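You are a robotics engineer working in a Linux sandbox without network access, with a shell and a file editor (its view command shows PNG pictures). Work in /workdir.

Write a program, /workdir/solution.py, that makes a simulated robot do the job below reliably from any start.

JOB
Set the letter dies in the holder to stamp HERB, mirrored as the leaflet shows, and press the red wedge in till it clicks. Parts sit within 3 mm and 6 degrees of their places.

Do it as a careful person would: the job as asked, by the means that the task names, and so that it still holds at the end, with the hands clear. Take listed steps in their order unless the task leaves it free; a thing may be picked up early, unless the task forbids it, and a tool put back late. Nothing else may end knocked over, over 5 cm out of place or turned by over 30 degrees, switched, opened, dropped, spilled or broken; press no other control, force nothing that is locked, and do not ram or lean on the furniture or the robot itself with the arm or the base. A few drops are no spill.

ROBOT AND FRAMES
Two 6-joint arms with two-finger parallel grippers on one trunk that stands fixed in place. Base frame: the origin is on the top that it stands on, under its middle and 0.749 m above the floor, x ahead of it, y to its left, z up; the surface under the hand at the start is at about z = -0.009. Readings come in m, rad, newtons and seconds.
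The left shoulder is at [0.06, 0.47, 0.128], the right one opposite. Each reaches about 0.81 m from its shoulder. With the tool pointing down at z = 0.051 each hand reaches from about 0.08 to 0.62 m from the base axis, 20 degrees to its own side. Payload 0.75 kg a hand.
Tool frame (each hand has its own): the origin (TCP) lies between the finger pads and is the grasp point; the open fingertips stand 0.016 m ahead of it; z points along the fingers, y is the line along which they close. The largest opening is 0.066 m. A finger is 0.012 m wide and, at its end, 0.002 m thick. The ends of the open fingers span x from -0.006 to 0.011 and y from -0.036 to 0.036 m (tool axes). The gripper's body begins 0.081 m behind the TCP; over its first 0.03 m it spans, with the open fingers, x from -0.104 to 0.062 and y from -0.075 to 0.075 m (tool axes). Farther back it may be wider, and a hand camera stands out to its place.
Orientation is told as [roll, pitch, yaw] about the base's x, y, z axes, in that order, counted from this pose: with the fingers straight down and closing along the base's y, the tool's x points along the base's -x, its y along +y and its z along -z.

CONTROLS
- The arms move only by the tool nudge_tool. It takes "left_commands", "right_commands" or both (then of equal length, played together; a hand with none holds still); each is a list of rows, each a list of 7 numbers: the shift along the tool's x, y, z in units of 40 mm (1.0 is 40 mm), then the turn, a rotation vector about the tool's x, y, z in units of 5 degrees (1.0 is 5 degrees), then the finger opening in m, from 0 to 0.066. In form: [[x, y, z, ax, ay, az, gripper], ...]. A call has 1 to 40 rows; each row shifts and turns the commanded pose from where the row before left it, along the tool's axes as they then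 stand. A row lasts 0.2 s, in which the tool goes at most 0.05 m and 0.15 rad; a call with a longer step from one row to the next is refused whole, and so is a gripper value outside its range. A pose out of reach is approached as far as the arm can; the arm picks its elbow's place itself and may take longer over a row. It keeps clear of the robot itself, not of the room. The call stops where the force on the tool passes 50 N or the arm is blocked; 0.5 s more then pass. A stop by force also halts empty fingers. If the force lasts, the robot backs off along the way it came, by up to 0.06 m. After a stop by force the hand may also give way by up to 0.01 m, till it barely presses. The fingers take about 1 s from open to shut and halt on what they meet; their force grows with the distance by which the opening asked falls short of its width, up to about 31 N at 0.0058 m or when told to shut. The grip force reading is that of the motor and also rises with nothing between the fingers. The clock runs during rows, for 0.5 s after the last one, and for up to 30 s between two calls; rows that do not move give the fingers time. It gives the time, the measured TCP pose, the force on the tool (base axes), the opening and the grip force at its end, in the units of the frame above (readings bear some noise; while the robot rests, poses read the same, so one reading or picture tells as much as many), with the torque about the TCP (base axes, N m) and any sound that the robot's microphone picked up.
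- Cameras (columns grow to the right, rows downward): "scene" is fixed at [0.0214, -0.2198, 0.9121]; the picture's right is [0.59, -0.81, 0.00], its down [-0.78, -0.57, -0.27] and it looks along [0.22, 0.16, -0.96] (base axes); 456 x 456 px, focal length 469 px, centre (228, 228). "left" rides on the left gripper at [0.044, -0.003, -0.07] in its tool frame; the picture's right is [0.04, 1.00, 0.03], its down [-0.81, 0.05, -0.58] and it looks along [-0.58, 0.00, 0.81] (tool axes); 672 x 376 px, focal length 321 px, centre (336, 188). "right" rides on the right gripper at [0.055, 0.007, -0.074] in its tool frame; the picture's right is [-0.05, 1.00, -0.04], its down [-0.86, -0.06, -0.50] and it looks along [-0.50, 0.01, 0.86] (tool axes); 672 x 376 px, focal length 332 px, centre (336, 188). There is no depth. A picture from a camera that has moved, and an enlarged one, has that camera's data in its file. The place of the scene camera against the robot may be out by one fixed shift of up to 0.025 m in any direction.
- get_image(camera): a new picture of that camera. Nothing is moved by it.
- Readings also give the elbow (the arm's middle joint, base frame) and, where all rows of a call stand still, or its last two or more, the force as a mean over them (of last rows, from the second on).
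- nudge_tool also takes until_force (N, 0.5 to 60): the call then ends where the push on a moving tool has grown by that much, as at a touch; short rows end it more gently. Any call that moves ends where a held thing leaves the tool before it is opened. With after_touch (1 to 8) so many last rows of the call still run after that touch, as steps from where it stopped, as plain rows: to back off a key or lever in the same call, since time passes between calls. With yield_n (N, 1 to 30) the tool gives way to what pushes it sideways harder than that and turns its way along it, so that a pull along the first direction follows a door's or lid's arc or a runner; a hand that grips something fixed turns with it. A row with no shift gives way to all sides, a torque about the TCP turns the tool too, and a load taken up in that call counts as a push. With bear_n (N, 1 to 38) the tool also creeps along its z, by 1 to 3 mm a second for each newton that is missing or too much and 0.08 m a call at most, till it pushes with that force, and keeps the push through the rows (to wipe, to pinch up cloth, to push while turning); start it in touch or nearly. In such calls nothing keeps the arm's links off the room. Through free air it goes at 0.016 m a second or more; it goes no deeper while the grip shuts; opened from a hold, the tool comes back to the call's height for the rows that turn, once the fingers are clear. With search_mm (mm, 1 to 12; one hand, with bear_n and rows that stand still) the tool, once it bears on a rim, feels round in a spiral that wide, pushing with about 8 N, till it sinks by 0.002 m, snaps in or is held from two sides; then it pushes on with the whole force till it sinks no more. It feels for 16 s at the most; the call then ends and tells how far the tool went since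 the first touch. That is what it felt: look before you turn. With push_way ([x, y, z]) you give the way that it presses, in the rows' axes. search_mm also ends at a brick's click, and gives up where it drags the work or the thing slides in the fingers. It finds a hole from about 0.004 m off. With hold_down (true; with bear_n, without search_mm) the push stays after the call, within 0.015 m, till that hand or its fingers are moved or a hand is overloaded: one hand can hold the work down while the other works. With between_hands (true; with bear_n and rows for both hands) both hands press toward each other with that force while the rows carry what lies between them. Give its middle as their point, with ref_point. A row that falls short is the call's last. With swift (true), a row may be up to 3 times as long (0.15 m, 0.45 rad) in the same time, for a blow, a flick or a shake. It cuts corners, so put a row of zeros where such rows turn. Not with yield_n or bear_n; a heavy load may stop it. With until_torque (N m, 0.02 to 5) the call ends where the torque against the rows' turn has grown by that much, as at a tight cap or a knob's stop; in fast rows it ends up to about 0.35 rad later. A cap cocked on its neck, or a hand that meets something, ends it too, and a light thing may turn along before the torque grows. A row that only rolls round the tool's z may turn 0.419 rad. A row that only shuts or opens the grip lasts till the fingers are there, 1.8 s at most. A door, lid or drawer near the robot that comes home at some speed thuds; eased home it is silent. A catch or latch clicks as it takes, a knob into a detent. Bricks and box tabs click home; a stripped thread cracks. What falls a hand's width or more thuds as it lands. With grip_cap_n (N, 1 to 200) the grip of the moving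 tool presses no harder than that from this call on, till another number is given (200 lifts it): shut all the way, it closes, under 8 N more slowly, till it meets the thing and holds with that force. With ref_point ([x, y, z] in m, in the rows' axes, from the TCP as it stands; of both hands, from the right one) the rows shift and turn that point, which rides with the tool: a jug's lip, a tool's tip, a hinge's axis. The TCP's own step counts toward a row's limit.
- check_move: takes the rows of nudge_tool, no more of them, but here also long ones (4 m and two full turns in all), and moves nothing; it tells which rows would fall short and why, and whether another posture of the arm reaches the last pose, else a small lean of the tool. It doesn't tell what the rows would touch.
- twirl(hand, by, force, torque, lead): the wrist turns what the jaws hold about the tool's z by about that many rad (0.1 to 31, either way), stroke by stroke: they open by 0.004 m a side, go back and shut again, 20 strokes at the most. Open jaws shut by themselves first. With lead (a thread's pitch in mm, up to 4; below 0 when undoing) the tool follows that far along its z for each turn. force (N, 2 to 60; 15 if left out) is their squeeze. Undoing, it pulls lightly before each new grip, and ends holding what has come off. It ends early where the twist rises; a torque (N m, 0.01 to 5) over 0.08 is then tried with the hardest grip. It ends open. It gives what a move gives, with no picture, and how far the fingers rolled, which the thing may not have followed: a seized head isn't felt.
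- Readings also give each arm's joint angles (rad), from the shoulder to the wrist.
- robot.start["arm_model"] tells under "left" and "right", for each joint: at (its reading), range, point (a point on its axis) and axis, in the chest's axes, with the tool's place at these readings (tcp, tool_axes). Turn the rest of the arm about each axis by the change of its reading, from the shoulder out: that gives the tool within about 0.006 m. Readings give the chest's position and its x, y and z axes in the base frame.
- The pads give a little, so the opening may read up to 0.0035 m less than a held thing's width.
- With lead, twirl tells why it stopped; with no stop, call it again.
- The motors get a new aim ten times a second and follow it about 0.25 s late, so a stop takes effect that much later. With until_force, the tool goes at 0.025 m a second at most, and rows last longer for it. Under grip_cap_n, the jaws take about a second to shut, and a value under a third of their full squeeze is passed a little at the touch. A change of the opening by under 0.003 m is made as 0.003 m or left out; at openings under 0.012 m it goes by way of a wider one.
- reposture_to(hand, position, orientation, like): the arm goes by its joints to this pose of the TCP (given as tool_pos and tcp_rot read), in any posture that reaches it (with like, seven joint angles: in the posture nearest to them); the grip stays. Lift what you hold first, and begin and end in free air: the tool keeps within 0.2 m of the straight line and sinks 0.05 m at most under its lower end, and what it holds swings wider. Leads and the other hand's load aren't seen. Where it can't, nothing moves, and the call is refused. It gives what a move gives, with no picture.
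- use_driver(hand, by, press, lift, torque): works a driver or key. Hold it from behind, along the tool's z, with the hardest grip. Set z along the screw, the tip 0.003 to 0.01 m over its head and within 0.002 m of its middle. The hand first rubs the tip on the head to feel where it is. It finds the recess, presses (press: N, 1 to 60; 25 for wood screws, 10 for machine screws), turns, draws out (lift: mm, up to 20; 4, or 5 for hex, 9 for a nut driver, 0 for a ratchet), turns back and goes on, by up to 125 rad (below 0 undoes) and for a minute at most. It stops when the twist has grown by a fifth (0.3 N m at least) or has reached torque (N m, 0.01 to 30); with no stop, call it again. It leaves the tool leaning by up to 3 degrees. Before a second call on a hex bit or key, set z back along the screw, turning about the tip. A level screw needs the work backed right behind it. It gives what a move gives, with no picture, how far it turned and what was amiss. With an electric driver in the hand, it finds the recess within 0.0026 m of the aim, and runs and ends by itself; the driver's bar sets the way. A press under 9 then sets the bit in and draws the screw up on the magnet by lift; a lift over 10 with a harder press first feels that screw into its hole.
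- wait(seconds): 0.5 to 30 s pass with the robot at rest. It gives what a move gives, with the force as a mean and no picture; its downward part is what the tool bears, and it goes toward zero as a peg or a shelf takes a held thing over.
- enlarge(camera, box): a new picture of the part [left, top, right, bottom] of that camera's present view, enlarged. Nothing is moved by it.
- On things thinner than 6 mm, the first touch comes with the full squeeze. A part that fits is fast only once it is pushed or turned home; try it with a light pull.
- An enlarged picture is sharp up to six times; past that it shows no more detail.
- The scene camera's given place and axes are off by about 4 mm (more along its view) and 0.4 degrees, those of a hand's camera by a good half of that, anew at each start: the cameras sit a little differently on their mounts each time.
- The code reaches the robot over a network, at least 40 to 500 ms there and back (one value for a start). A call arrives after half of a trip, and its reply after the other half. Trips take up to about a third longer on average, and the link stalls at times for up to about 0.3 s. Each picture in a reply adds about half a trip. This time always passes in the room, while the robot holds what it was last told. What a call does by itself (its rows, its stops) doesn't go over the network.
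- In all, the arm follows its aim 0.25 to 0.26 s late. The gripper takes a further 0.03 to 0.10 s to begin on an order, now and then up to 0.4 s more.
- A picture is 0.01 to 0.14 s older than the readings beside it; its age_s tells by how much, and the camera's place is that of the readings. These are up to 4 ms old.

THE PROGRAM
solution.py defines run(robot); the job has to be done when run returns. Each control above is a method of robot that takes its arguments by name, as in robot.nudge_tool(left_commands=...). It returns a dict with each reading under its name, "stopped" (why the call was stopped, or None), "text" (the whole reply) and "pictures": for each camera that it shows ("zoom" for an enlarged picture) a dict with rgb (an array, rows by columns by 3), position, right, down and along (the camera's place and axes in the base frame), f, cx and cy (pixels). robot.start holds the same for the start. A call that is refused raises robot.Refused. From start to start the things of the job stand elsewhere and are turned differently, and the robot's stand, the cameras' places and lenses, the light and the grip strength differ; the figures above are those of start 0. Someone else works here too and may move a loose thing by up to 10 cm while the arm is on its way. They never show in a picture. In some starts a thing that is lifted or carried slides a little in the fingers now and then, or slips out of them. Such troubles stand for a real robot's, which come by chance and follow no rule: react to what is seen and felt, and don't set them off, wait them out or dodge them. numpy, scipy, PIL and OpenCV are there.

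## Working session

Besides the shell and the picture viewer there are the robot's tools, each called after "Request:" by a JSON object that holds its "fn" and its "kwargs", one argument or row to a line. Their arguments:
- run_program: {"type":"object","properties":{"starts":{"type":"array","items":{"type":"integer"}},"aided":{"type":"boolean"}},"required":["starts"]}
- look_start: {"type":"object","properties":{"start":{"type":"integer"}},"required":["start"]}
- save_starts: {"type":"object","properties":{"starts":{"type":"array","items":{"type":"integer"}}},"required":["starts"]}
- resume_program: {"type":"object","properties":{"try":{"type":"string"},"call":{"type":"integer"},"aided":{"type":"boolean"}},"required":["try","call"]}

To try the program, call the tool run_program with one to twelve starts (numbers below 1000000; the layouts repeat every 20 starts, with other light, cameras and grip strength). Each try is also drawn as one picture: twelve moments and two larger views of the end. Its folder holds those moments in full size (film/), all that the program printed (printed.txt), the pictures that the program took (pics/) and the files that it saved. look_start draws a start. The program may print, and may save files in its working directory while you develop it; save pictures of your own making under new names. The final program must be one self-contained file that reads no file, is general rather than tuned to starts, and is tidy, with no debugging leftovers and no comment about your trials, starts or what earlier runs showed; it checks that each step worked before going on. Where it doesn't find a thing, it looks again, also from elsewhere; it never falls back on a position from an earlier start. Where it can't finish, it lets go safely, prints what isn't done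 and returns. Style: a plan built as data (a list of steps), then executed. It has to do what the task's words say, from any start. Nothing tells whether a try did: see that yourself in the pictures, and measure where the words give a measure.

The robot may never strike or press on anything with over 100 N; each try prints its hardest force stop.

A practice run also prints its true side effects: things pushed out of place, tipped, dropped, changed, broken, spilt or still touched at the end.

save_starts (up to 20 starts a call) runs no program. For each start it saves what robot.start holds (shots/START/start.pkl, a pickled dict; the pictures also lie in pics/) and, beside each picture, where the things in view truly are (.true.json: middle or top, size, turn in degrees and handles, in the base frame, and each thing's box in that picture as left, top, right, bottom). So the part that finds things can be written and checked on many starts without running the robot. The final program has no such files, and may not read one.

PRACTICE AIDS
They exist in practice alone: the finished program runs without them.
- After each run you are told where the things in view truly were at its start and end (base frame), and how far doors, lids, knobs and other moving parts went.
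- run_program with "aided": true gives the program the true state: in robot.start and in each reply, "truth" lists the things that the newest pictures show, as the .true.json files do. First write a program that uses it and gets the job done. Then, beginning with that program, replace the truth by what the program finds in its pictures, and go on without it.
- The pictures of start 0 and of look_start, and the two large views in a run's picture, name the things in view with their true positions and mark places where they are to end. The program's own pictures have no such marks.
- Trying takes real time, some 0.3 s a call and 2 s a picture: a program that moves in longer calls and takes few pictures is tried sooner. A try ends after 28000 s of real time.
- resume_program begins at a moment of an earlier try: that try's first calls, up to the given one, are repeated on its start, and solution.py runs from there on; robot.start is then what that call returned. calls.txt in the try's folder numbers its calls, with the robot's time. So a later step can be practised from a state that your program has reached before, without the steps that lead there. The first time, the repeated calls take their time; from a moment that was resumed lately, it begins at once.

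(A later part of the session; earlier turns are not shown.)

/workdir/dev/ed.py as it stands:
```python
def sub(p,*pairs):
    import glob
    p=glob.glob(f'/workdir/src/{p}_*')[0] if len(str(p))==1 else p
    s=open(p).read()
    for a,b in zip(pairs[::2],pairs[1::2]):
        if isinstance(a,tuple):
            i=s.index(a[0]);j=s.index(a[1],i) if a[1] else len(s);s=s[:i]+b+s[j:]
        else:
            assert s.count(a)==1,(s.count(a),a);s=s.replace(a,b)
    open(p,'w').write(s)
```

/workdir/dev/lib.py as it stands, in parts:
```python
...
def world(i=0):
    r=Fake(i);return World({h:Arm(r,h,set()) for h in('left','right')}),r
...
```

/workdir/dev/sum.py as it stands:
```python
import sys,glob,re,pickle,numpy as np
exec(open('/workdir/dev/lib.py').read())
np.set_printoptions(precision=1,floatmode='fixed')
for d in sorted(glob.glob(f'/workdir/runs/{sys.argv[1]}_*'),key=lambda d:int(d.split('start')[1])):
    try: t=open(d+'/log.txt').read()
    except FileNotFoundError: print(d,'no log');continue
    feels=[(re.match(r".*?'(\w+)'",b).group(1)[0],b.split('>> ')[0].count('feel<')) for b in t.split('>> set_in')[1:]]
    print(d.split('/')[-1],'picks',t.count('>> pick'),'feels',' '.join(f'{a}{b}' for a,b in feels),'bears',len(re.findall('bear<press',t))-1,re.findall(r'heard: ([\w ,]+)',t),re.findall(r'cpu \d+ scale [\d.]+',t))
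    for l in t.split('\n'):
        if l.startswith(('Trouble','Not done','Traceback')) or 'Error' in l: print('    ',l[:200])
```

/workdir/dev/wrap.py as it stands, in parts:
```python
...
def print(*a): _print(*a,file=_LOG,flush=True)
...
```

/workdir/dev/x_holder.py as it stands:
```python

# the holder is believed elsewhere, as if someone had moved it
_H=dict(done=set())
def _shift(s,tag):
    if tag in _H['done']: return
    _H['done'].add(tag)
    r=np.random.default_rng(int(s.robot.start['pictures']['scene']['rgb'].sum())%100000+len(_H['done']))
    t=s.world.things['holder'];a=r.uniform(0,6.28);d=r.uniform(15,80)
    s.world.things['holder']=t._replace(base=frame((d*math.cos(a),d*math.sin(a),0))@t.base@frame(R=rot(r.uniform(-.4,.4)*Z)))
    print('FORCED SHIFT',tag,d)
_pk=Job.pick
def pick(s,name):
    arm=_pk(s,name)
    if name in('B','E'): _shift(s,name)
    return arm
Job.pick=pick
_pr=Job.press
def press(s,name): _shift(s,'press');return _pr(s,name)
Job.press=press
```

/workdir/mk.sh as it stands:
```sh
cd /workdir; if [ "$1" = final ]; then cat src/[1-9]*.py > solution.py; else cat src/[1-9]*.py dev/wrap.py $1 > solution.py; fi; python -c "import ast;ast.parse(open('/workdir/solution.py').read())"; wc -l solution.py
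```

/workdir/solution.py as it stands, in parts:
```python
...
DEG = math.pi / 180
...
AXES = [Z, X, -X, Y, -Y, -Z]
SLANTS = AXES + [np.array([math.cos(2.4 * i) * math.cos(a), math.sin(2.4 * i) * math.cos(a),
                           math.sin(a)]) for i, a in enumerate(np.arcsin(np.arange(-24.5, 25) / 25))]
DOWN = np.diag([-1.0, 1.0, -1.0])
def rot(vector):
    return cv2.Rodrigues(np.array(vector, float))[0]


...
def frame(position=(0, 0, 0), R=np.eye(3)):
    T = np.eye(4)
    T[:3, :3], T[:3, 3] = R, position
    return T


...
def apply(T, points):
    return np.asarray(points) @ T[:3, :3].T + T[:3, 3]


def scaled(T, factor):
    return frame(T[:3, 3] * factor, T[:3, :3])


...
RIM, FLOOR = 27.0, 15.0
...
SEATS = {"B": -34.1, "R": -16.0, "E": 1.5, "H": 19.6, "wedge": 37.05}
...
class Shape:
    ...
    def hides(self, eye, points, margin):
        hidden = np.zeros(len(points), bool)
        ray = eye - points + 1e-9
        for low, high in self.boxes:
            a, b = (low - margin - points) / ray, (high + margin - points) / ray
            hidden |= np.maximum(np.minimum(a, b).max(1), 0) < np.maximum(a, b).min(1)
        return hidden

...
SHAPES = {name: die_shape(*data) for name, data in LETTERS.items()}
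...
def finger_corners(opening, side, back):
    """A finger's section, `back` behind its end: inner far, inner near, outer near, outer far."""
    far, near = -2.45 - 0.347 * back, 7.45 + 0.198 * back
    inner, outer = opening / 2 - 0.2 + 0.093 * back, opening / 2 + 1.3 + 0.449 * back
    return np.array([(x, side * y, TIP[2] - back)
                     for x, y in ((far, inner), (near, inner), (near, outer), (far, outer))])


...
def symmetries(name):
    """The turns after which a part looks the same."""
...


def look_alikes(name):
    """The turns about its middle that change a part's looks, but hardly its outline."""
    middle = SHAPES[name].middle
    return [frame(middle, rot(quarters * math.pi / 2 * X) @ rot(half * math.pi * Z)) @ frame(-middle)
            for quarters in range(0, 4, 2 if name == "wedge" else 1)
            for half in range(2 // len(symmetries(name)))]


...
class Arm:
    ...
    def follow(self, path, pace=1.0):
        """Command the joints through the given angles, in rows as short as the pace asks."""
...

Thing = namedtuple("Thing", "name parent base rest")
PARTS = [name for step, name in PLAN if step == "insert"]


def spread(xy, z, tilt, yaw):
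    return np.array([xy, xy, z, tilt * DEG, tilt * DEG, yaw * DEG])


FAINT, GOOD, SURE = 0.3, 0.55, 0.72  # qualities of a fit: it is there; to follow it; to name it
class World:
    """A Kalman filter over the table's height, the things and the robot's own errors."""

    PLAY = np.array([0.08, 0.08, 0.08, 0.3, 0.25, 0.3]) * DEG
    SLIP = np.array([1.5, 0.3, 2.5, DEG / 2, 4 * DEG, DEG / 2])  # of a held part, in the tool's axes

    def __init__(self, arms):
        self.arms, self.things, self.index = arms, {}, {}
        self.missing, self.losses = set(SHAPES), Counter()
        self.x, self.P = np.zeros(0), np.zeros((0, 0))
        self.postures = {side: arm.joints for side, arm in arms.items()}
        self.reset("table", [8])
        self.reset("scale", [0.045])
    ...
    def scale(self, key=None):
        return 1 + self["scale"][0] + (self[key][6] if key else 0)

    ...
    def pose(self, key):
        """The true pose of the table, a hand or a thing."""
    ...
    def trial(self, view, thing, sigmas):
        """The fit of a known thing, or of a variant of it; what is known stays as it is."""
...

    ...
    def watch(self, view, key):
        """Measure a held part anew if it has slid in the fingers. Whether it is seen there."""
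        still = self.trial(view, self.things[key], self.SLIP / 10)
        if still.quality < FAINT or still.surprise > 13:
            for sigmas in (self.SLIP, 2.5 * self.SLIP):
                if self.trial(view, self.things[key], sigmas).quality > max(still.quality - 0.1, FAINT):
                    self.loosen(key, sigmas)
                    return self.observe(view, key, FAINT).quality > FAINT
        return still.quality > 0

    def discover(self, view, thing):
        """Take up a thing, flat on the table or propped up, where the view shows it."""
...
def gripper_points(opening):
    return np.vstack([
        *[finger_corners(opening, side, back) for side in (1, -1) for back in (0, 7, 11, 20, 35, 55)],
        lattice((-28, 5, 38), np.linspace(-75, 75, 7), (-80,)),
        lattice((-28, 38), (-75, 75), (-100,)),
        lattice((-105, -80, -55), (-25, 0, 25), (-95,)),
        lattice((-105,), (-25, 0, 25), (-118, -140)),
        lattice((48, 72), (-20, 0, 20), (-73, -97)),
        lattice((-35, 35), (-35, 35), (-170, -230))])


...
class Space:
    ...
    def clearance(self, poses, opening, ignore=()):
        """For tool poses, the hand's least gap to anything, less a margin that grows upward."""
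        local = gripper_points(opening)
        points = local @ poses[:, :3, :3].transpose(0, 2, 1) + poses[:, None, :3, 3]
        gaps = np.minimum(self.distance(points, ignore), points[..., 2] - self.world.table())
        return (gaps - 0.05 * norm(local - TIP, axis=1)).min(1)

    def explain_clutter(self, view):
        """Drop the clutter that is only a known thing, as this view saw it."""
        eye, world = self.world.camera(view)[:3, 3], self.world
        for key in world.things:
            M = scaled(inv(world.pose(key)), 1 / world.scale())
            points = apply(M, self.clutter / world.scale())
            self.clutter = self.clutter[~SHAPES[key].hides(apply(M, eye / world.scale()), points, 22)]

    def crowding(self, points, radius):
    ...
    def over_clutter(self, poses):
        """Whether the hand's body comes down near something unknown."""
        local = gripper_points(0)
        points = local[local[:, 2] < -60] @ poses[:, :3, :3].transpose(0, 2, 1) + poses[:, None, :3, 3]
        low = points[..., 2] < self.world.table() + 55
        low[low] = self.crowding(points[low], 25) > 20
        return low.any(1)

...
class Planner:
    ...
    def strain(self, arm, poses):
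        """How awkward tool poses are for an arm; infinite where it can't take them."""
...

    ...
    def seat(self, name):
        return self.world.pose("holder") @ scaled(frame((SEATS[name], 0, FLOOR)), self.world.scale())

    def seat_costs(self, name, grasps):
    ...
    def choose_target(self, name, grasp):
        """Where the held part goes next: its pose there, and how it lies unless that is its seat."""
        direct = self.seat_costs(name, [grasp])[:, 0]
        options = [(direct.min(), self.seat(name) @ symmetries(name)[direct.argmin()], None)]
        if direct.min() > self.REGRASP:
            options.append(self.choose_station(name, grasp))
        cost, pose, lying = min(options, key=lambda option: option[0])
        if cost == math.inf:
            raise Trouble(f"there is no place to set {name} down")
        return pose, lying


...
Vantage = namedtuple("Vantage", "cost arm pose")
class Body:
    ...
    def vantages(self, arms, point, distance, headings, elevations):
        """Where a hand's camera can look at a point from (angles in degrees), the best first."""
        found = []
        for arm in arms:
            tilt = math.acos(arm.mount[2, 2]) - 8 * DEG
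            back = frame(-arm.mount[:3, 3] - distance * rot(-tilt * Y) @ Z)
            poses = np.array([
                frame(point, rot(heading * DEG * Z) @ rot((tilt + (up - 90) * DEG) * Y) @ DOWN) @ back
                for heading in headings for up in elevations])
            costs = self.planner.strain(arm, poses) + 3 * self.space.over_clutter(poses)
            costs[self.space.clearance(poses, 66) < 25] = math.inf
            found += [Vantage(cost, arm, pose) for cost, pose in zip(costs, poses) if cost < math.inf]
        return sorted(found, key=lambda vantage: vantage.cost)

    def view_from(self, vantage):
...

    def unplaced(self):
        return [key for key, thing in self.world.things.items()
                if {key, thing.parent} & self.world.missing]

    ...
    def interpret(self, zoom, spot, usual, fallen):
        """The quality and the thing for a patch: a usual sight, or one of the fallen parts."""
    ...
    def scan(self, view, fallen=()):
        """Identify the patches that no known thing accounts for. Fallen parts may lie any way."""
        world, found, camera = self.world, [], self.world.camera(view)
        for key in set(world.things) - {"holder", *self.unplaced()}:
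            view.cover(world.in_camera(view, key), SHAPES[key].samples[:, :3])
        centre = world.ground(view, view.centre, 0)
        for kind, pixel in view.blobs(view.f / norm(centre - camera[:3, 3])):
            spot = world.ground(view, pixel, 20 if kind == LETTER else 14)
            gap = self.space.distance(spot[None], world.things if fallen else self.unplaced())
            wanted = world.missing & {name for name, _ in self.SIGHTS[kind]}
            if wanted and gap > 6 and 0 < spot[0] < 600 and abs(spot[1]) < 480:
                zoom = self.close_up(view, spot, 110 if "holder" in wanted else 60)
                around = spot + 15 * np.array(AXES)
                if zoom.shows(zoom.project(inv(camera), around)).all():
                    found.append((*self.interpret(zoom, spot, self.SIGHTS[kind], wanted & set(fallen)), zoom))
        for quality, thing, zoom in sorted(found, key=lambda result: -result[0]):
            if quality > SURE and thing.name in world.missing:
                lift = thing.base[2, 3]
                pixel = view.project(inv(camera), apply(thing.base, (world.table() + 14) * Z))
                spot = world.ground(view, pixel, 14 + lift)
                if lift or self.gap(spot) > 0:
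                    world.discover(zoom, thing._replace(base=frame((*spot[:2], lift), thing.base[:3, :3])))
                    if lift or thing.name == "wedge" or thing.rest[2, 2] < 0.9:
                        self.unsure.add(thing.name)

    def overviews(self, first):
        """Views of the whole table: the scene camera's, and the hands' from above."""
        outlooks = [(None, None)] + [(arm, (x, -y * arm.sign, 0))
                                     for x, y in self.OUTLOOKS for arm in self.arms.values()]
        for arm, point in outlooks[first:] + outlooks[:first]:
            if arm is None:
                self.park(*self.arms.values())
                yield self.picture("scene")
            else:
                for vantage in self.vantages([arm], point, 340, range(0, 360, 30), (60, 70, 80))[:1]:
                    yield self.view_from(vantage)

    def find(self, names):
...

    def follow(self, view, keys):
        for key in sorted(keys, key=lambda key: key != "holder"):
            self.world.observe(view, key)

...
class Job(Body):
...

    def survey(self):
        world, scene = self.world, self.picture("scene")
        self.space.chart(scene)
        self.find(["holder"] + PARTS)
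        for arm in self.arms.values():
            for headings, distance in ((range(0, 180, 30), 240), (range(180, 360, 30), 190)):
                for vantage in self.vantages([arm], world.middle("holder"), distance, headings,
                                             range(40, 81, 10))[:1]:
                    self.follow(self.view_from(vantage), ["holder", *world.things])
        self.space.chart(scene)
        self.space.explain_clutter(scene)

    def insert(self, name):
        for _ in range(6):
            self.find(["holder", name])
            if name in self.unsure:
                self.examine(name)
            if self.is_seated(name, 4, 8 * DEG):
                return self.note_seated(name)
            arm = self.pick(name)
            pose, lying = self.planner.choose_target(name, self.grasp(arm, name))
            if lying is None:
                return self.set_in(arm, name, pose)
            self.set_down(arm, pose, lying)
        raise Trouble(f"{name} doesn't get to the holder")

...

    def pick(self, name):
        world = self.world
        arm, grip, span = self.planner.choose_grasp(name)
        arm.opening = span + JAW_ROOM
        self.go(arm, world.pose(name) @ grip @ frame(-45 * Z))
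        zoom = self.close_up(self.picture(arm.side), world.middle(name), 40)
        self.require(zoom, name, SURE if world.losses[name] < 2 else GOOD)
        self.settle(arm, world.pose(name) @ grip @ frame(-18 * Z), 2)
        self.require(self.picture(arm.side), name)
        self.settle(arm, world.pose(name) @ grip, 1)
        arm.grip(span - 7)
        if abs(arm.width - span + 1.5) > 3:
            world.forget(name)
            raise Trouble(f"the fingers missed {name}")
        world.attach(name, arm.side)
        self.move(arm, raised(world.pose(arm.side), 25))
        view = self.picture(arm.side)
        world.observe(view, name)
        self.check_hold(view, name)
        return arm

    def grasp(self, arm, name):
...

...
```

```bash
cd /workdir && cat > /tmp/e.py <<'E'
exec(open('/workdir/dev/ed.py').read())
sub(1,("SLANTS = AXES","DOWN = "),
'''SLANTS = AXES + [math.cos(a) * np.array([math.cos(2.4 * i), math.sin(2.4 * i), math.tan(a)])
                 for i, a in enumerate(np.arcsin(np.arange(-24.5, 25) / 25))]  # spread all round
''',
("    middle = SHAPES[name].middle\n    return [frame(middle, rot(quarters","\n\n\n"),
'''    middle = SHAPES[name].middle
    turns = [rot(quarters * math.pi / 2 * X) @ rot(half * math.pi * Z)
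             for quarters in range(0, 4, 2 if name == "wedge" else 1)
             for half in range(2 // len(symmetries(name)))]
    return [frame(middle, R) @ frame(-middle) for R in turns]''',
'''def scaled(T, factor):''','''def apply_each(poses, points):
    return points @ poses[:, :3, :3].transpose(0, 2, 1) + poses[:, None, :3, 3]


def scaled(T, factor):''')
sub(4,"# of a held part, in the tool's axes","# of a held part, tool axes",
'''                if self.trial(view, self.things[key], sigmas).quality > max(still.quality - 0.1, FAINT):
''','''                slid = self.trial(view, self.things[key], sigmas)
                if slid.quality > max(still.quality - 0.1, FAINT):
''',
'Thing = namedtuple("Thing", "name parent base rest")\n',
'''# A thing's pose: its parent's, then base, then the filter's correction, then rest (scaled).
Thing = namedtuple("Thing", "name parent base rest")
''',
'''def spread(xy, z, tilt, yaw):
''','''def spread(xy, z, tilt, yaw):
    """The six sigmas of a pose, from mm and degrees."""
''')
sub(5,'''    return np.vstack([
        *[finger_corners(opening, side, back) for side in (1, -1) for back in (0, 7, 11, 20, 35, 55)],
''','''    """Points on the fingers, the gripper's body, its camera and the wrist, in the tool frame."""
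    return np.vstack([
        *[finger_corners(opening, side, back)
          for side in (1, -1) for back in (0, 7, 11, 20, 35, 55)],
''',
'''        points = local @ poses[:, :3, :3].transpose(0, 2, 1) + poses[:, None, :3, 3]
''','''        points = apply_each(poses, local)
''',
'''        points = local[local[:, 2] < -60] @ poses[:, :3, :3].transpose(0, 2, 1) + poses[:, None, :3, 3]
''','''        points = apply_each(poses, local[local[:, 2] < -60])
''',
'''            self.clutter = self.clutter[~SHAPES[key].hides(apply(M, eye / world.scale()), points, 22)]
''','''            hidden = SHAPES[key].hides(apply(M, eye / world.scale()), points, 22)
            self.clutter = self.clutter[~hidden]
''')
sub(6,'''        return self.world.pose("holder") @ scaled(frame((SEATS[name], 0, FLOOR)), self.world.scale())
''','''        place = frame((SEATS[name], 0, FLOOR))
        return self.world.pose("holder") @ scaled(place, self.world.scale())
''',
"Where the held part goes next: its pose there, and how it lies unless that is its seat.",
"The held part's next pose, and how it lies on the table there (None for its seat).")
sub(7,("            poses = np.array([\n                frame(point","            costs = self.planner.strain(arm, poses)"),
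'''            turns = [rot(heading * DEG * Z) @ rot((tilt + (up - 90) * DEG) * Y)
                     for heading in headings for up in elevations]
            poses = np.array([frame(point, R @ DOWN) @ back for R in turns])
''',
'''            found += [Vantage(cost, arm, pose) for cost, pose in zip(costs, poses) if cost < math.inf]
''','''            found += [Vantage(cost, arm, T) for cost, T in zip(costs, poses) if cost < math.inf]
''',
'''                    found.append((*self.interpret(zoom, spot, self.SIGHTS[kind], wanted & set(fallen)), zoom))
''','''                    reading = self.interpret(zoom, spot, self.SIGHTS[kind], wanted & set(fallen))
                    found.append((*reading, zoom))
''',
'''                    world.discover(zoom, thing._replace(base=frame((*spot[:2], lift), thing.base[:3, :3])))
''','''                    base = frame((*spot[:2], lift), thing.base[:3, :3])
                    world.discover(zoom, thing._replace(base=base))
''',
'''                for vantage in self.vantages([arm], point, 340, range(0, 360, 30), (60, 70, 80))[:1]:
                    yield self.view_from(vantage)
''','''                vantages = self.vantages([arm], point, 340, range(0, 360, 30), (60, 70, 80))
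                yield from map(self.view_from, vantages[:1])
''',
'''    def follow(self, view, keys):
''','''    def follow(self, view, keys):
        """Refine the poses of those things that the view shows, the holder first."""
''',
'''    def unplaced(self):
''','''    def unplaced(self):
        """The holder and what sits in it, while the holder is missing."""
''')
sub(8,'''    def survey(self):
''','''    def survey(self):
        """Find the things, then learn each arm's errors by looking at them from two sides."""
''',
'''    def insert(self, name):
''','''    def insert(self, name):
        """Bring a part to its seat, by way of the table where it needs another grasp."""
''',
'''    def pick(self, name):
''','''    def pick(self, name):
        """Take a part up and measure how it sits in the fingers. Gives the arm that has it."""
''')
E
python /tmp/e.py && sh mk.sh final && awk 'length>100{print FILENAME": "FNR": "length": "$0}' solution.py
python - <<'E'
import ast,re
s=open('/workdir/solution.py').read();t=ast.parse(s)
names=[n.name for n in ast.walk(t) if isinstance(n,(ast.FunctionDef,ast.ClassDef))]+[a.asname or a.name for n in ast.walk(t) if isinstance(n,(ast.Import,ast.ImportFrom)) for a in n.names]+[x.id for n in t.body if isinstance(n,ast.Assign) for x in ast.walk(n.targets[0]) if isinstance(x,ast.Name)]
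print('unused',[n for n in names if len(re.findall(r'\b'+n+r'\b',s))<2])
for f in ast.walk(t):
    if isinstance(f,ast.FunctionDef):
        st={n.id for n in ast.walk(f) if isinstance(n,ast.Name) and isinstance(n.ctx,ast.Store)}|{a.arg for a in f.args.args};ld={n.id for n in ast.walk(f) if isinstance(n,ast.Name) and isinstance(n.ctx,ast.Load)}
        if st-ld-{'_','self'}: print(f.name,st-ld-{'_','self'})
E
sh mk.sh dev/x_holder.py
```

```text
1559 solution.py
unused ['run', '__getitem__']
1652 solution.py
```

Request:
{"fn": "run_program", "kwargs": {
  "starts": [1,2,6],
  "aided": true
}}

```text
start 1: the program ran to its end; ended at 511 s after 278 calls; force stops 0; side effects: none; picture: runs/024_start1/film.png
truly, at the start (base frame, m): letter b die middle [0.282, 0.154, 0.006], turned -93.0 degrees; letter r die middle [0.459, -0.047, 0.006], turned 162.0 degrees; letter e die middle [0.379, -0.171, 0.006], turned -81.0 degrees; letter h die middle [0.168, 0.001, 0.006], turned -169.0 degrees; locking wedge middle [0.414, 0.084, -0.001], turned -132.0 degrees; letter a die middle [0.339, 0.191, 0.007], turned -56.0 degrees; letter s die middle [0.373, 0.256, 0.006], turned 117.0 degrees; die holder middle [0.332, -0.02, 0.005], turned -105.0 degrees; letter l die middle [0.311, -0.249, 0.006], turned -108.0 degrees; herb soap bar middle [0.454, 0.298, 0.01], turned -106.0 degrees; leaflet middle [0.639, -0.077, 0.128], turned -90.0 degrees
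truly, at the end (base frame, m): letter b die middle [0.34, 0.013, 0.021], turned -105.0 degrees; letter r die middle [0.336, -0.004, 0.021], turned -105.0 degrees; letter e die middle [0.332, -0.021, 0.021], turned -105.0 degrees; letter h die middle [0.327, -0.037, 0.021], turned -105.0 degrees; locking wedge middle [0.323, -0.055, 0.019], turned -106.0 degrees; letter l die middle [0.311, -0.249, 0.006], turned -108.0 degrees; letter s die middle [0.373, 0.256, 0.006], turned 117.0 degrees; herb soap bar middle [0.454, 0.298, 0.01], turned -106.0 degrees; letter a die middle [0.339, 0.191, 0.007], turned -56.0 degrees

start 2: the program ran to its end; ended at 545 s after 288 calls; force stops 0; side effects: none; picture: runs/024_start2/film.png
truly, at the start (base frame, m): letter b die middle [0.279, 0.038, 0.004], turned 26.0 degrees; letter r die middle [0.274, -0.253, 0.004], turned 34.0 degrees; letter e die middle [0.108, -0.107, 0.004], turned 38.0 degrees; letter h die middle [0.177, -0.261, 0.004], turned 17.0 degrees; locking wedge middle [0.204, -0.363, -0.003], turned -9.0 degrees; letter l die middle [0.173, -0.317, 0.004], turned -88.0 degrees; herb soap bar middle [0.477, 0.186, 0.008], turned -49.0 degrees; leaflet middle [0.541, -0.213, 0.123], turned -87.0 degrees; die holder middle [0.316, -0.116, 0.003], turned -120.0 degrees
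truly, at the end (base frame, m): letter b die middle [0.334, -0.084, 0.018], turned -120.0 degrees; letter r die middle [0.325, -0.099, 0.018], turned -120.0 degrees; letter e die middle [0.316, -0.113, 0.018], turned -120.0 degrees; letter h die middle [0.308, -0.128, 0.018], turned 60.0 degrees; locking wedge middle [0.299, -0.143, 0.017], turned 60.0 degrees; letter l die middle [0.173, -0.317, 0.004], turned -88.0 degrees; leaflet middle [0.541, -0.213, 0.123], turned -87.0 degrees; herb soap bar middle [0.477, 0.186, 0.008], turned -49.0 degrees; die holder middle [0.317, -0.113, 0.003], turned -120.0 degrees; letter a die middle [0.266, 0.099, 0.004], turned -93.0 degrees

start 6: the program ran to its end; ended at 559 s after 270 calls; force stops 0; side effects: none; picture: runs/024_start6/film.png
truly, at the start (base frame, m): letter b die middle [0.347, -0.069, 0.008], turned 47.0 degrees; letter r die middle [0.322, 0.015, 0.008], turned -137.0 degrees; letter e die middle [0.181, 0.118, 0.008], turned -175.0 degrees; letter h die middle [0.375, 0.067, 0.008], turned 141.0 degrees; locking wedge middle [0.306, -0.245, 0.0], turned 177.0 degrees; letter s die middle [0.318, 0.233, 0.006], turned 108.0 degrees; letter l die middle [0.228, -0.263, 0.007], turned -69.0 degrees; letter a die middle [0.19, 0.208, 0.006], turned -51.0 degrees; leaflet middle [0.533, 0.041, 0.133], turned -75.0 degrees; die holder middle [0.251, -0.013, 0.007], turned -79.0 degrees; herb soap bar middle [0.352, 0.314, 0.012], turned -40.0 degrees
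truly, at the end (base frame, m): letter b die middle [0.244, 0.022, 0.023], turned -79.0 degrees; letter r die middle [0.248, 0.003, 0.023], turned -79.0 degrees; letter e die middle [0.252, -0.014, 0.023], turned -79.0 degrees; letter h die middle [0.255, -0.032, 0.023], turned 101.0 degrees; locking wedge middle [0.259, -0.051, 0.022], turned -79.0 degrees; letter l die middle [0.228, -0.263, 0.007], turned -69.0 degrees; letter s die middle [0.318, 0.233, 0.006], turned 108.0 degrees; letter a die middle [0.19, 0.208, 0.006], turned -51.0 degrees
```

```bash
cd /workdir && python dev/sum.py 024; sh mk.sh final; grep -c "FORCED\|pickle\|dev wrapper\|open(" solution.py; tail -14 solution.py; cp solution.py final_025.py
```

```text
024_start1 picks 9 feels B0 B6 R6 E0 E6 H6 w5 bears 3 ['snap'] ['cpu 43 scale 0.979']
     Trouble: holder is not where it should be
     Trouble: R is not where it should be
     Trouble: holder is not where it should be
     Trouble: holder is not where it should be
024_start2 picks 10 feels B0 B6 R6 E0 E6 H6 w5 bears 2 ['snap'] ['cpu 46 scale 0.960']
     Trouble: holder is not where it should be
     Trouble: holder is not where it should be
     Trouble: holder is not where it should be
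024_start6 picks 8 feels B0 B6 R6 E0 E7 H6 w5 bears 3 ['snap'] ['cpu 34 scale 1.030']
     Trouble: holder is not where it should be
     Trouble: holder is not where it should be
     Trouble: holder is not where it should be
     Trouble: holder is not where it should be
1559 solution.py
0

def run(robot):
    """Work through the plan. The last two attempts only let go and clear the hands."""
    job = Job(robot)
    for attempts_left in range(16, 0, -1):
        try:
            job.recover()
            while attempts_left > 2 and job.remaining():
                job.perform(*job.remaining()[0])
            break
        except (Trouble, robot.Refused, np.linalg.LinAlgError) as trouble:
            print("Trouble:", trouble)
    for step, name in job.remaining():
        print("Not done:", step, name or "")
```

Request:
{"fn": "run_program", "kwargs": {
  "starts": [100,101,102,103,104,105,106,107,108,109]
}}

```text
start 100: the program ran to its end; ended at 967 s after 376 calls; force stops 0; side effects: none; picture: runs/025_start100/film.png
truly, at the start (base frame, m): letter b die middle [0.391, -0.002, 0.004], turned 110.0 degrees; letter r die middle [0.343, -0.083, 0.004], turned -47.0 degrees; letter e die middle [0.17, -0.24, 0.004], turned 66.0 degrees; letter h die middle [0.282, 0.045, 0.004], turned 161.0 degrees; locking wedge middle [0.365, -0.189, -0.002], turned -29.0 degrees; letter s die middle [0.374, 0.114, 0.006], turned 35.0 degrees; letter l die middle [0.278, -0.303, 0.005], turned -108.0 degrees; letter a die middle [0.24, 0.08, 0.005], turned -71.0 degrees; die holder middle [0.272, -0.072, 0.004], turned -89.0 degrees; herb soap bar middle [0.468, 0.234, 0.008], turned -91.0 degrees; leaflet middle [0.583, -0.142, 0.13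], turned -97.0 degrees
truly, at the end (base frame, m): letter b die middle [0.317, -0.048, 0.018], turned -110.0 degrees; letter r die middle [0.311, -0.063, 0.018], turned -110.0 degrees; letter e die middle [0.305, -0.079, 0.018], turned -110.0 degrees; letter h die middle [0.3, -0.095, 0.018], turned -110.0 degrees; locking wedge middle [0.367, -0.043, -0.002], turned -20.0 degrees; letter l die middle [0.278, -0.303, 0.005], turned -108.0 degrees; herb soap bar middle [0.468, 0.234, 0.008], turned -91.0 degrees; letter s die middle [0.374, 0.114, 0.006], turned 35.0 degrees; die holder middle [0.306, -0.077, 0.004], turned -110.0 degrees
Trouble: the right hand is held up
Trouble: the right hand is held up
Trouble: the right hand is held up
Trouble: the right hand is held up
Trouble: the right hand is held up
Trouble: the right hand is held up
Trouble: the right hand is held up
Trouble: the right hand is held up
Trouble: the right hand is held up
Trouble: wedge is not where it should be
Trouble: wedge is not where it should be
Trouble: the right hand is held up
Trouble: the right hand is held up
Trouble: the right hand is held up
Not done: insert wedge
Not done: press wedge
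Not done: inspect

start 101: the program ran to its end; ended at 530 s after 267 calls; force stops 0; side effects: none; picture: runs/025_start101/film.png
truly, at the start (base frame, m): letter b die middle [0.282, 0.154, 0.006], turned -93.0 degrees; letter r die middle [0.459, -0.047, 0.006], turned 162.0 degrees; letter e die middle [0.379, -0.171, 0.006], turned -81.0 degrees; letter h die middle [0.168, 0.001, 0.006], turned -169.0 degrees; locking wedge middle [0.414, 0.084, -0.001], turned -132.0 degrees; letter a die middle [0.339, 0.191, 0.007], turned -56.0 degrees; die holder middle [0.332, -0.02, 0.005], turned -105.0 degrees; letter l die middle [0.311, -0.249, 0.006], turned -108.0 degrees; letter s die middle [0.373, 0.256, 0.006], turned 117.0 degrees; herb soap bar middle [0.454, 0.298, 0.01], turned -106.0 degrees; leaflet middle [0.639, -0.077, 0.128], turned -90.0 degrees
truly, at the end (base frame, m): letter b die middle [0.341, 0.013, 0.021], turned -105.0 degrees; letter r die middle [0.336, -0.004, 0.021], turned -105.0 degrees; letter e die middle [0.332, -0.02, 0.021], turned -105.0 degrees; letter h die middle [0.328, -0.037, 0.021], turned 75.0 degrees; locking wedge middle [0.323, -0.055, 0.019], turned -105.0 degrees; letter l die middle [0.311, -0.249, 0.006], turned -108.0 degrees; letter s die middle [0.373, 0.256, 0.006], turned 117.0 degrees; herb soap bar middle [0.454, 0.298, 0.01], turned -106.0 degrees; letter a die middle [0.339, 0.191, 0.007], turned -56.0 degrees
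Trouble: the right arm stopped: stopped in row 6 (right hand): the held thing left the tool; the commanded pose is now the measured one

start 102: the program ran to its end; ended at 413 s after 243 calls; force stops 0; side effects: none; picture: runs/025_start102/film.png
truly, at the start (base frame, m): letter b die middle [0.279, 0.038, 0.004], turned 26.0 degrees; letter r die middle [0.274, -0.253, 0.004], turned 34.0 degrees; letter e die middle [0.108, -0.107, 0.004], turned 38.0 degrees; letter h die middle [0.177, -0.261, 0.004], turned 17.0 degrees; locking wedge middle [0.204, -0.363, -0.003], turned -9.0 degrees; letter a die middle [0.266, 0.099, 0.004], turned -93.0 degrees; letter s die middle [0.392, 0.047, 0.005], turned 46.0 degrees; die holder middle [0.316, -0.116, 0.003], turned -120.0 degrees; herb soap bar middle [0.477, 0.186, 0.008], turned -49.0 degrees; letter l die middle [0.173, -0.317, 0.004], turned -88.0 degrees; leaflet middle [0.541, -0.213, 0.123], turned -87.0 degrees
truly, at the end (base frame, m): letter b die middle [0.333, -0.087, 0.018], turned -120.0 degrees; letter r die middle [0.324, -0.101, 0.018], turned -120.0 degrees; letter e die middle [0.316, -0.116, 0.018], turned -120.0 degrees; letter h die middle [0.308, -0.131, 0.018], turned -120.0 degrees; locking wedge middle [0.299, -0.146, 0.017], turned 60.0 degrees; letter l die middle [0.173, -0.317, 0.004], turned -88.0 degrees; leaflet middle [0.541, -0.213, 0.123], turned -87.0 degrees; herb soap bar middle [0.477, 0.186, 0.008], turned -49.0 degrees; die holder middle [0.316, -0.115, 0.003], turned -120.0 degrees

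start 103: the program ran to its end; ended at 549 s after 303 calls; force stops 0; side effects: none; picture: runs/025_start103/film.png
truly, at the start (base frame, m): letter b die middle [0.23, -0.141, 0.007], turned -152.0 degrees; letter r die middle [0.166, 0.123, 0.007], turned 57.0 degrees; letter e die middle [0.283, -0.133, 0.007], turned 101.0 degrees; letter h die middle [0.136, -0.047, 0.007], turned 32.0 degrees; locking wedge middle [0.2, 0.023, 0.0], turned 13.0 degrees; die holder middle [0.31, 0.001, 0.007], turned -82.0 degrees; leaflet middle [0.487, -0.058, 0.128], turned -85.0 degrees; letter a die middle [0.228, 0.216, 0.008], turned -93.0 degrees; letter l die middle [0.238, -0.292, 0.006], turned -131.0 degrees; letter s die middle [0.278, 0.257, 0.007], turned 102.0 degrees; herb soap bar middle [0.411, 0.385, 0.012], turned -15.0 degrees
truly, at the end (base frame, m): letter b die middle [0.305, 0.036, 0.023], turned -82.0 degrees; letter r die middle [0.307, 0.018, 0.023], turned -82.0 degrees; letter e die middle [0.31, 0.0, 0.023], turned -82.0 degrees; letter h die middle [0.312, -0.018, 0.023], turned 98.0 degrees; locking wedge middle [0.315, -0.036, 0.021], turned -82.0 degrees; letter l die middle [0.238, -0.292, 0.006], turned -131.0 degrees; letter s die middle [0.278, 0.257, 0.007], turned 102.0 degrees; letter a die middle [0.228, 0.216, 0.008], turned -93.0 degrees
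Trouble: the right arm stopped: stopped in row 21 (right hand): the held thing left the tool; the commanded pose is now the measured one
Trouble: H is not where it should be

start 104: the program ran to its end; ended at 411 s after 253 calls; force stops 0; side effects: none; picture: runs/025_start104/film.png
truly, at the start (base frame, m): letter b die middle [0.375, -0.024, 0.004], turned 1.0 degrees; letter r die middle [0.269, -0.216, 0.004], turned -92.0 degrees; letter e die middle [0.365, 0.086, 0.004], turned -9.0 degrees; letter h die middle [0.287, 0.133, 0.004], turned 82.0 degrees; locking wedge middle [0.138, -0.091, -0.003], turned -53.0 degrees; die holder middle [0.268, -0.103, 0.004], turned -51.0 degrees; letter s die middle [0.379, 0.156, 0.006], turned 49.0 degrees; letter a die middle [0.299, 0.216, 0.004], turned -71.0 degrees; leaflet middle [0.537, -0.04, 0.128], turned -98.0 degrees; letter l die middle [0.208, -0.311, 0.003], turned -140.0 degrees; herb soap bar middle [0.482, 0.312, 0.008], turned -82.0 degrees
truly, at the end (base frame, m): letter b die middle [0.246, -0.076, 0.02], turned -51.0 degrees; letter r die middle [0.257, -0.09, 0.02], turned -51.0 degrees; letter e die middle [0.268, -0.103, 0.02], turned -51.0 degrees; letter h die middle [0.279, -0.117, 0.02], turned 129.0 degrees; locking wedge middle [0.291, -0.131, 0.018], turned -51.0 degrees; letter l die middle [0.208, -0.311, 0.003], turned -140.0 degrees; herb soap bar middle [0.482, 0.312, 0.008], turned -82.0 degrees; letter a die middle [0.299, 0.216, 0.004], turned -71.0 degrees; letter s die middle [0.379, 0.156, 0.006], turned 49.0 degrees; die holder middle [0.268, -0.103, 0.004], turned -51.0 degrees

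start 105: the program ran to its end; ended at 371 s after 211 calls; force stops 0; side effects: none; picture: runs/025_start105/film.png
truly, at the start (base frame, m): letter b die middle [0.323, 0.08, 0.011], turned 152.0 degrees; letter r die middle [0.303, -0.16, 0.011], turned -59.0 degrees; letter e die middle [0.246, -0.115, 0.011], turned 54.0 degrees; letter h die middle [0.115, -0.116, 0.011], turned -79.0 degrees; locking wedge middle [0.391, -0.155, 0.004], turned 115.0 degrees; die holder middle [0.24, 0.054, 0.011], turned -67.0 degrees; letter s die middle [0.276, 0.209, 0.011], turned 88.0 degrees; letter a die middle [0.204, 0.186, 0.011], turned -91.0 degrees; leaflet middle [0.569, -0.002, 0.12], turned -90.0 degrees; letter l die middle [0.32, -0.213, 0.011], turned -99.0 degrees; herb soap bar middle [0.399, 0.411, 0.015], turned -21.0 degrees
truly, at the end (base frame, m): letter b die middle [0.226, 0.087, 0.027], turned -67.0 degrees; letter r die middle [0.233, 0.07, 0.027], turned -67.0 degrees; letter e die middle [0.241, 0.053, 0.027], turned -67.0 degrees; letter h die middle [0.248, 0.036, 0.027], turned -67.0 degrees; locking wedge middle [0.255, 0.018, 0.026], turned -67.0 degrees; letter l die middle [0.32, -0.213, 0.011], turned -99.0 degrees; letter s die middle [0.276, 0.209, 0.011], turned 88.0 degrees; letter a die middle [0.204, 0.186, 0.011], turned -91.0 degrees

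start 106: the program ran to its end; ended at 438 s after 234 calls; force stops 0; side effects: none; picture: runs/025_start106/film.png
truly, at the start (base frame, m): letter b die middle [0.347, -0.069, 0.008], turned 47.0 degrees; letter r die middle [0.322, 0.015, 0.008], turned -137.0 degrees; letter e die middle [0.181, 0.118, 0.008], turned -175.0 degrees; letter h die middle [0.375, 0.067, 0.008], turned 141.0 degrees; locking wedge middle [0.306, -0.245, 0.0], turned 177.0 degrees; letter s die middle [0.318, 0.233, 0.006], turned 108.0 degrees; leaflet middle [0.533, 0.041, 0.133], turned -75.0 degrees; die holder middle [0.251, -0.013, 0.007], turned -79.0 degrees; letter a die middle [0.19, 0.208, 0.006], turned -51.0 degrees; letter l die middle [0.228, -0.263, 0.007], turned -69.0 degrees; herb soap bar middle [0.352, 0.314, 0.012], turned -40.0 degrees
truly, at the end (base frame, m): letter b die middle [0.244, 0.022, 0.023], turned -79.0 degrees; letter r die middle [0.248, 0.004, 0.023], turned -79.0 degrees; letter e die middle [0.251, -0.014, 0.023], turned -79.0 degrees; letter h die middle [0.255, -0.032, 0.023], turned 101.0 degrees; locking wedge middle [0.259, -0.051, 0.022], turned -79.0 degrees; herb soap bar middle [0.352, 0.314, 0.012], turned -40.0 degrees; letter l die middle [0.228, -0.263, 0.007], turned -69.0 degrees; letter s die middle [0.318, 0.233, 0.006], turned 108.0 degrees; letter a die middle [0.19, 0.208, 0.006], turned -51.0 degrees
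Trouble: R is not where it should be

start 107: the program ran to its end; ended at 419 s after 224 calls; force stops 0; side effects: none; picture: runs/025_start107/film.png
truly, at the start (base frame, m): letter b die middle [0.087, -0.072, 0.011], turned -94.0 degrees; letter r die middle [0.205, -0.06, 0.011], turned 146.0 degrees; letter e die middle [0.466, 0.024, 0.011], turned -105.0 degrees; letter h die middle [0.187, 0.088, 0.011], turned 71.0 degrees; locking wedge middle [0.307, 0.037, 0.004], turned -177.0 degrees; letter a die middle [0.254, 0.163, 0.01], turned -140.0 degrees; letter s die middle [0.418, 0.193, 0.011], turned 107.0 degrees; die holder middle [0.359, -0.082, 0.011], turned -83.0 degrees; letter l die middle [0.37, -0.27, 0.011], turned -79.0 degrees; leaflet middle [0.623, -0.11, 0.133], turned -81.0 degrees
truly, at the end (base frame, m): letter b die middle [0.354, -0.047, 0.026], turned -83.0 degrees; letter r die middle [0.357, -0.065, 0.026], turned -83.0 degrees; letter e die middle [0.359, -0.082, 0.026], turned -83.0 degrees; letter h die middle [0.361, -0.1, 0.026], turned 97.0 degrees; locking wedge middle [0.364, -0.118, 0.025], turned -82.0 degrees; letter l die middle [0.37, -0.27, 0.011], turned -79.0 degrees; letter s die middle [0.418, 0.193, 0.011], turned 107.0 degrees; letter a die middle [0.254, 0.163, 0.01], turned -140.0 degrees

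start 108: the program ran to its end; ended at 405 s after 226 calls; force stops 0; side effects: none; picture: runs/025_start108/film.png
truly, at the start (base frame, m): letter b die middle [0.186, 0.057, 0.011], turned 121.0 degrees; letter r die middle [0.082, -0.244, 0.011], turned 41.0 degrees; letter e die middle [0.339, -0.104, 0.011], turned 18.0 degrees; letter h die middle [0.157, -0.115, 0.011], turned 52.0 degrees; locking wedge middle [0.235, 0.057, 0.004], turned 75.0 degrees; letter s die middle [0.32, 0.049, 0.012], turned 70.0 degrees; die holder middle [0.254, -0.121, 0.011], turned -90.0 degrees; letter a die middle [0.251, 0.173, 0.011], turned -42.0 degrees; herb soap bar middle [0.442, 0.201, 0.015], turned -81.0 degrees; letter l die middle [0.223, -0.323, 0.011], turned -136.0 degrees; leaflet middle [0.504, -0.259, 0.13], turned -103.0 degrees
truly, at the end (base frame, m): letter b die middle [0.255, -0.084, 0.026], turned -92.0 degrees; letter r die middle [0.255, -0.101, 0.026], turned -92.0 degrees; letter e die middle [0.255, -0.118, 0.026], turned -92.0 degrees; letter h die middle [0.254, -0.135, 0.026], turned -92.0 degrees; locking wedge middle [0.253, -0.152, 0.024], turned -91.0 degrees; letter l die middle [0.223, -0.323, 0.011], turned -136.0 degrees; leaflet middle [0.504, -0.259, 0.13], turned -103.0 degrees; letter a die middle [0.251, 0.173, 0.011], turned -42.0 degrees; herb soap bar middle [0.442, 0.201, 0.015], turned -81.0 degrees; die holder middle [0.254, -0.117, 0.011], turned -92.0 degrees

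start 109: the program ran to its end; ended at 487 s after 233 calls; force stops 0; side effects: none; picture: runs/025_start109/film.png
truly, at the start (base frame, m): letter b die middle [0.167, -0.007, 0.01], turned -101.0 degrees; letter r die middle [0.339, 0.123, 0.01], turned -144.0 degrees; letter e die middle [0.268, 0.143, 0.01], turned -131.0 degrees; letter h die middle [0.408, -0.07, 0.01], turned -97.0 degrees; locking wedge middle [0.313, -0.112, 0.003], turned 135.0 degrees; letter s die middle [0.37, 0.183, 0.01], turned 121.0 degrees; letter a die middle [0.223, 0.249, 0.008], turned -109.0 degrees; herb soap bar middle [0.469, 0.304, 0.014], turned -109.0 degrees; letter l die middle [0.297, -0.255, 0.01], turned -85.0 degrees; die holder middle [0.283, -0.007, 0.009], turned -86.0 degrees; leaflet middle [0.621, 0.01, 0.137], turned -86.0 degrees
truly, at the end (base frame, m): letter b die middle [0.28, 0.029, 0.026], turned -86.0 degrees; letter r die middle [0.281, 0.011, 0.026], turned -86.0 degrees; letter e die middle [0.283, -0.007, 0.026], turned -86.0 degrees; letter h die middle [0.285, -0.026, 0.026], turned -86.0 degrees; locking wedge middle [0.285, -0.045, 0.024], turned -87.0 degrees; letter l die middle [0.297, -0.255, 0.01], turned -85.0 degrees; letter a die middle [0.223, 0.249, 0.008], turned -109.0 degrees; herb soap bar middle [0.469, 0.304, 0.014], turned -109.0 degrees; letter s die middle [0.37, 0.183, 0.01], turned 121.0 degrees
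Trouble: H is not where it should be
```

View /workdir/runs/025_start100/film.png

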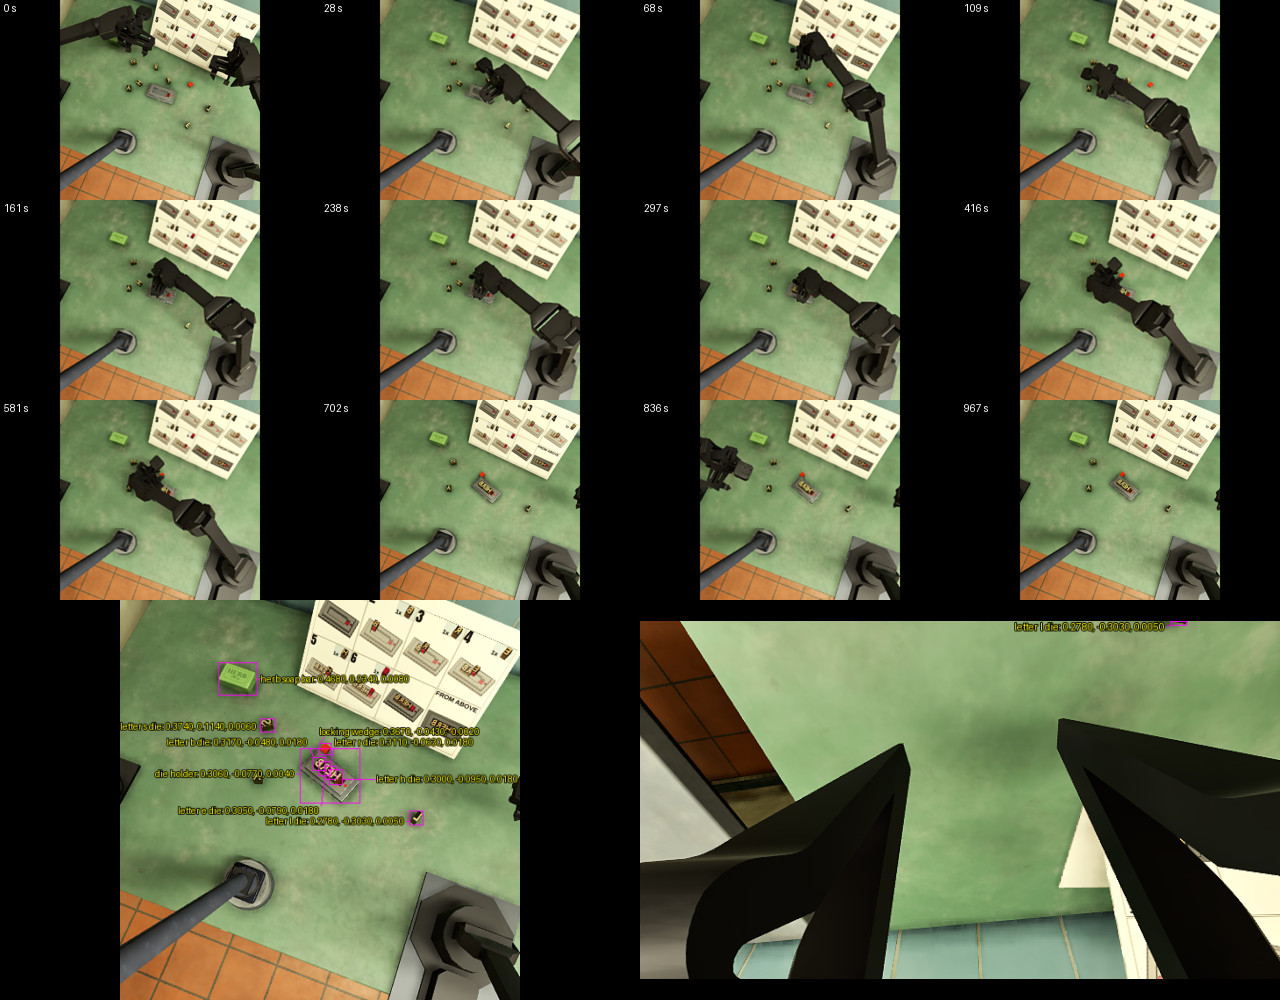

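```bash
cd /workdir && sh mk.sh; ls runs/025_start100 runs/025_start100/pics | head -20; sed -n '200,204p' runs/025_start100/calls.txt | cut -c1-250
```

```text
1633 solution.py
runs/025_start100:
calls.txt
film
film.png
pics
printed.txt
solution.py

runs/025_start100/pics:
000_left.json
000_left.png
000_right.json
000_right.png
000_scene.json
000_scene.png
004_scene.json
004_scene.png
005_scene.json
005_scene.png
006_zoom.json
200 476.9 s enlarge
201 479.4 s nudge_tool
202 481.4 s nudge_tool
203 483.3 s nudge_tool
204 485.0 s nudge_tool
```

Request:
{"fn": "run_program", "kwargs": {
  "starts": [100],
  "aided": true
}}

```text
start 100: the program ran to its end; ended at 559 s after 251 calls; force stops 0; side effects: none; picture: runs/026_start100/film.png
truly, at the start (base frame, m): letter b die middle [0.391, -0.002, 0.004], turned 110.0 degrees; letter r die middle [0.343, -0.083, 0.004], turned -47.0 degrees; letter e die middle [0.17, -0.24, 0.004], turned 66.0 degrees; letter h die middle [0.282, 0.045, 0.004], turned 161.0 degrees; locking wedge middle [0.365, -0.189, -0.002], turned -29.0 degrees; letter s die middle [0.374, 0.114, 0.006], turned 35.0 degrees; letter l die middle [0.278, -0.303, 0.005], turned -108.0 degrees; letter a die middle [0.24, 0.08, 0.005], turned -71.0 degrees; die holder middle [0.272, -0.072, 0.004], turned -89.0 degrees; herb soap bar middle [0.468, 0.234, 0.008], turned -91.0 degrees; leaflet middle [0.583, -0.142, 0.13], turned -97.0 degrees
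truly, at the end (base frame, m): letter b die middle [0.273, -0.037, 0.018], turned -90.0 degrees; letter r die middle [0.272, -0.054, 0.018], turned -90.0 degrees; letter e die middle [0.273, -0.07, 0.018], turned -90.0 degrees; letter h die middle [0.273, -0.087, 0.018], turned -90.0 degrees; locking wedge middle [0.273, -0.105, 0.017], turned -90.0 degrees; letter l die middle [0.278, -0.303, 0.005], turned -108.0 degrees; herb soap bar middle [0.468, 0.234, 0.008], turned -91.0 degrees; letter s die middle [0.374, 0.114, 0.006], turned 35.0 degrees; letter a die middle [0.24, 0.08, 0.005], turned -71.0 degrees
```

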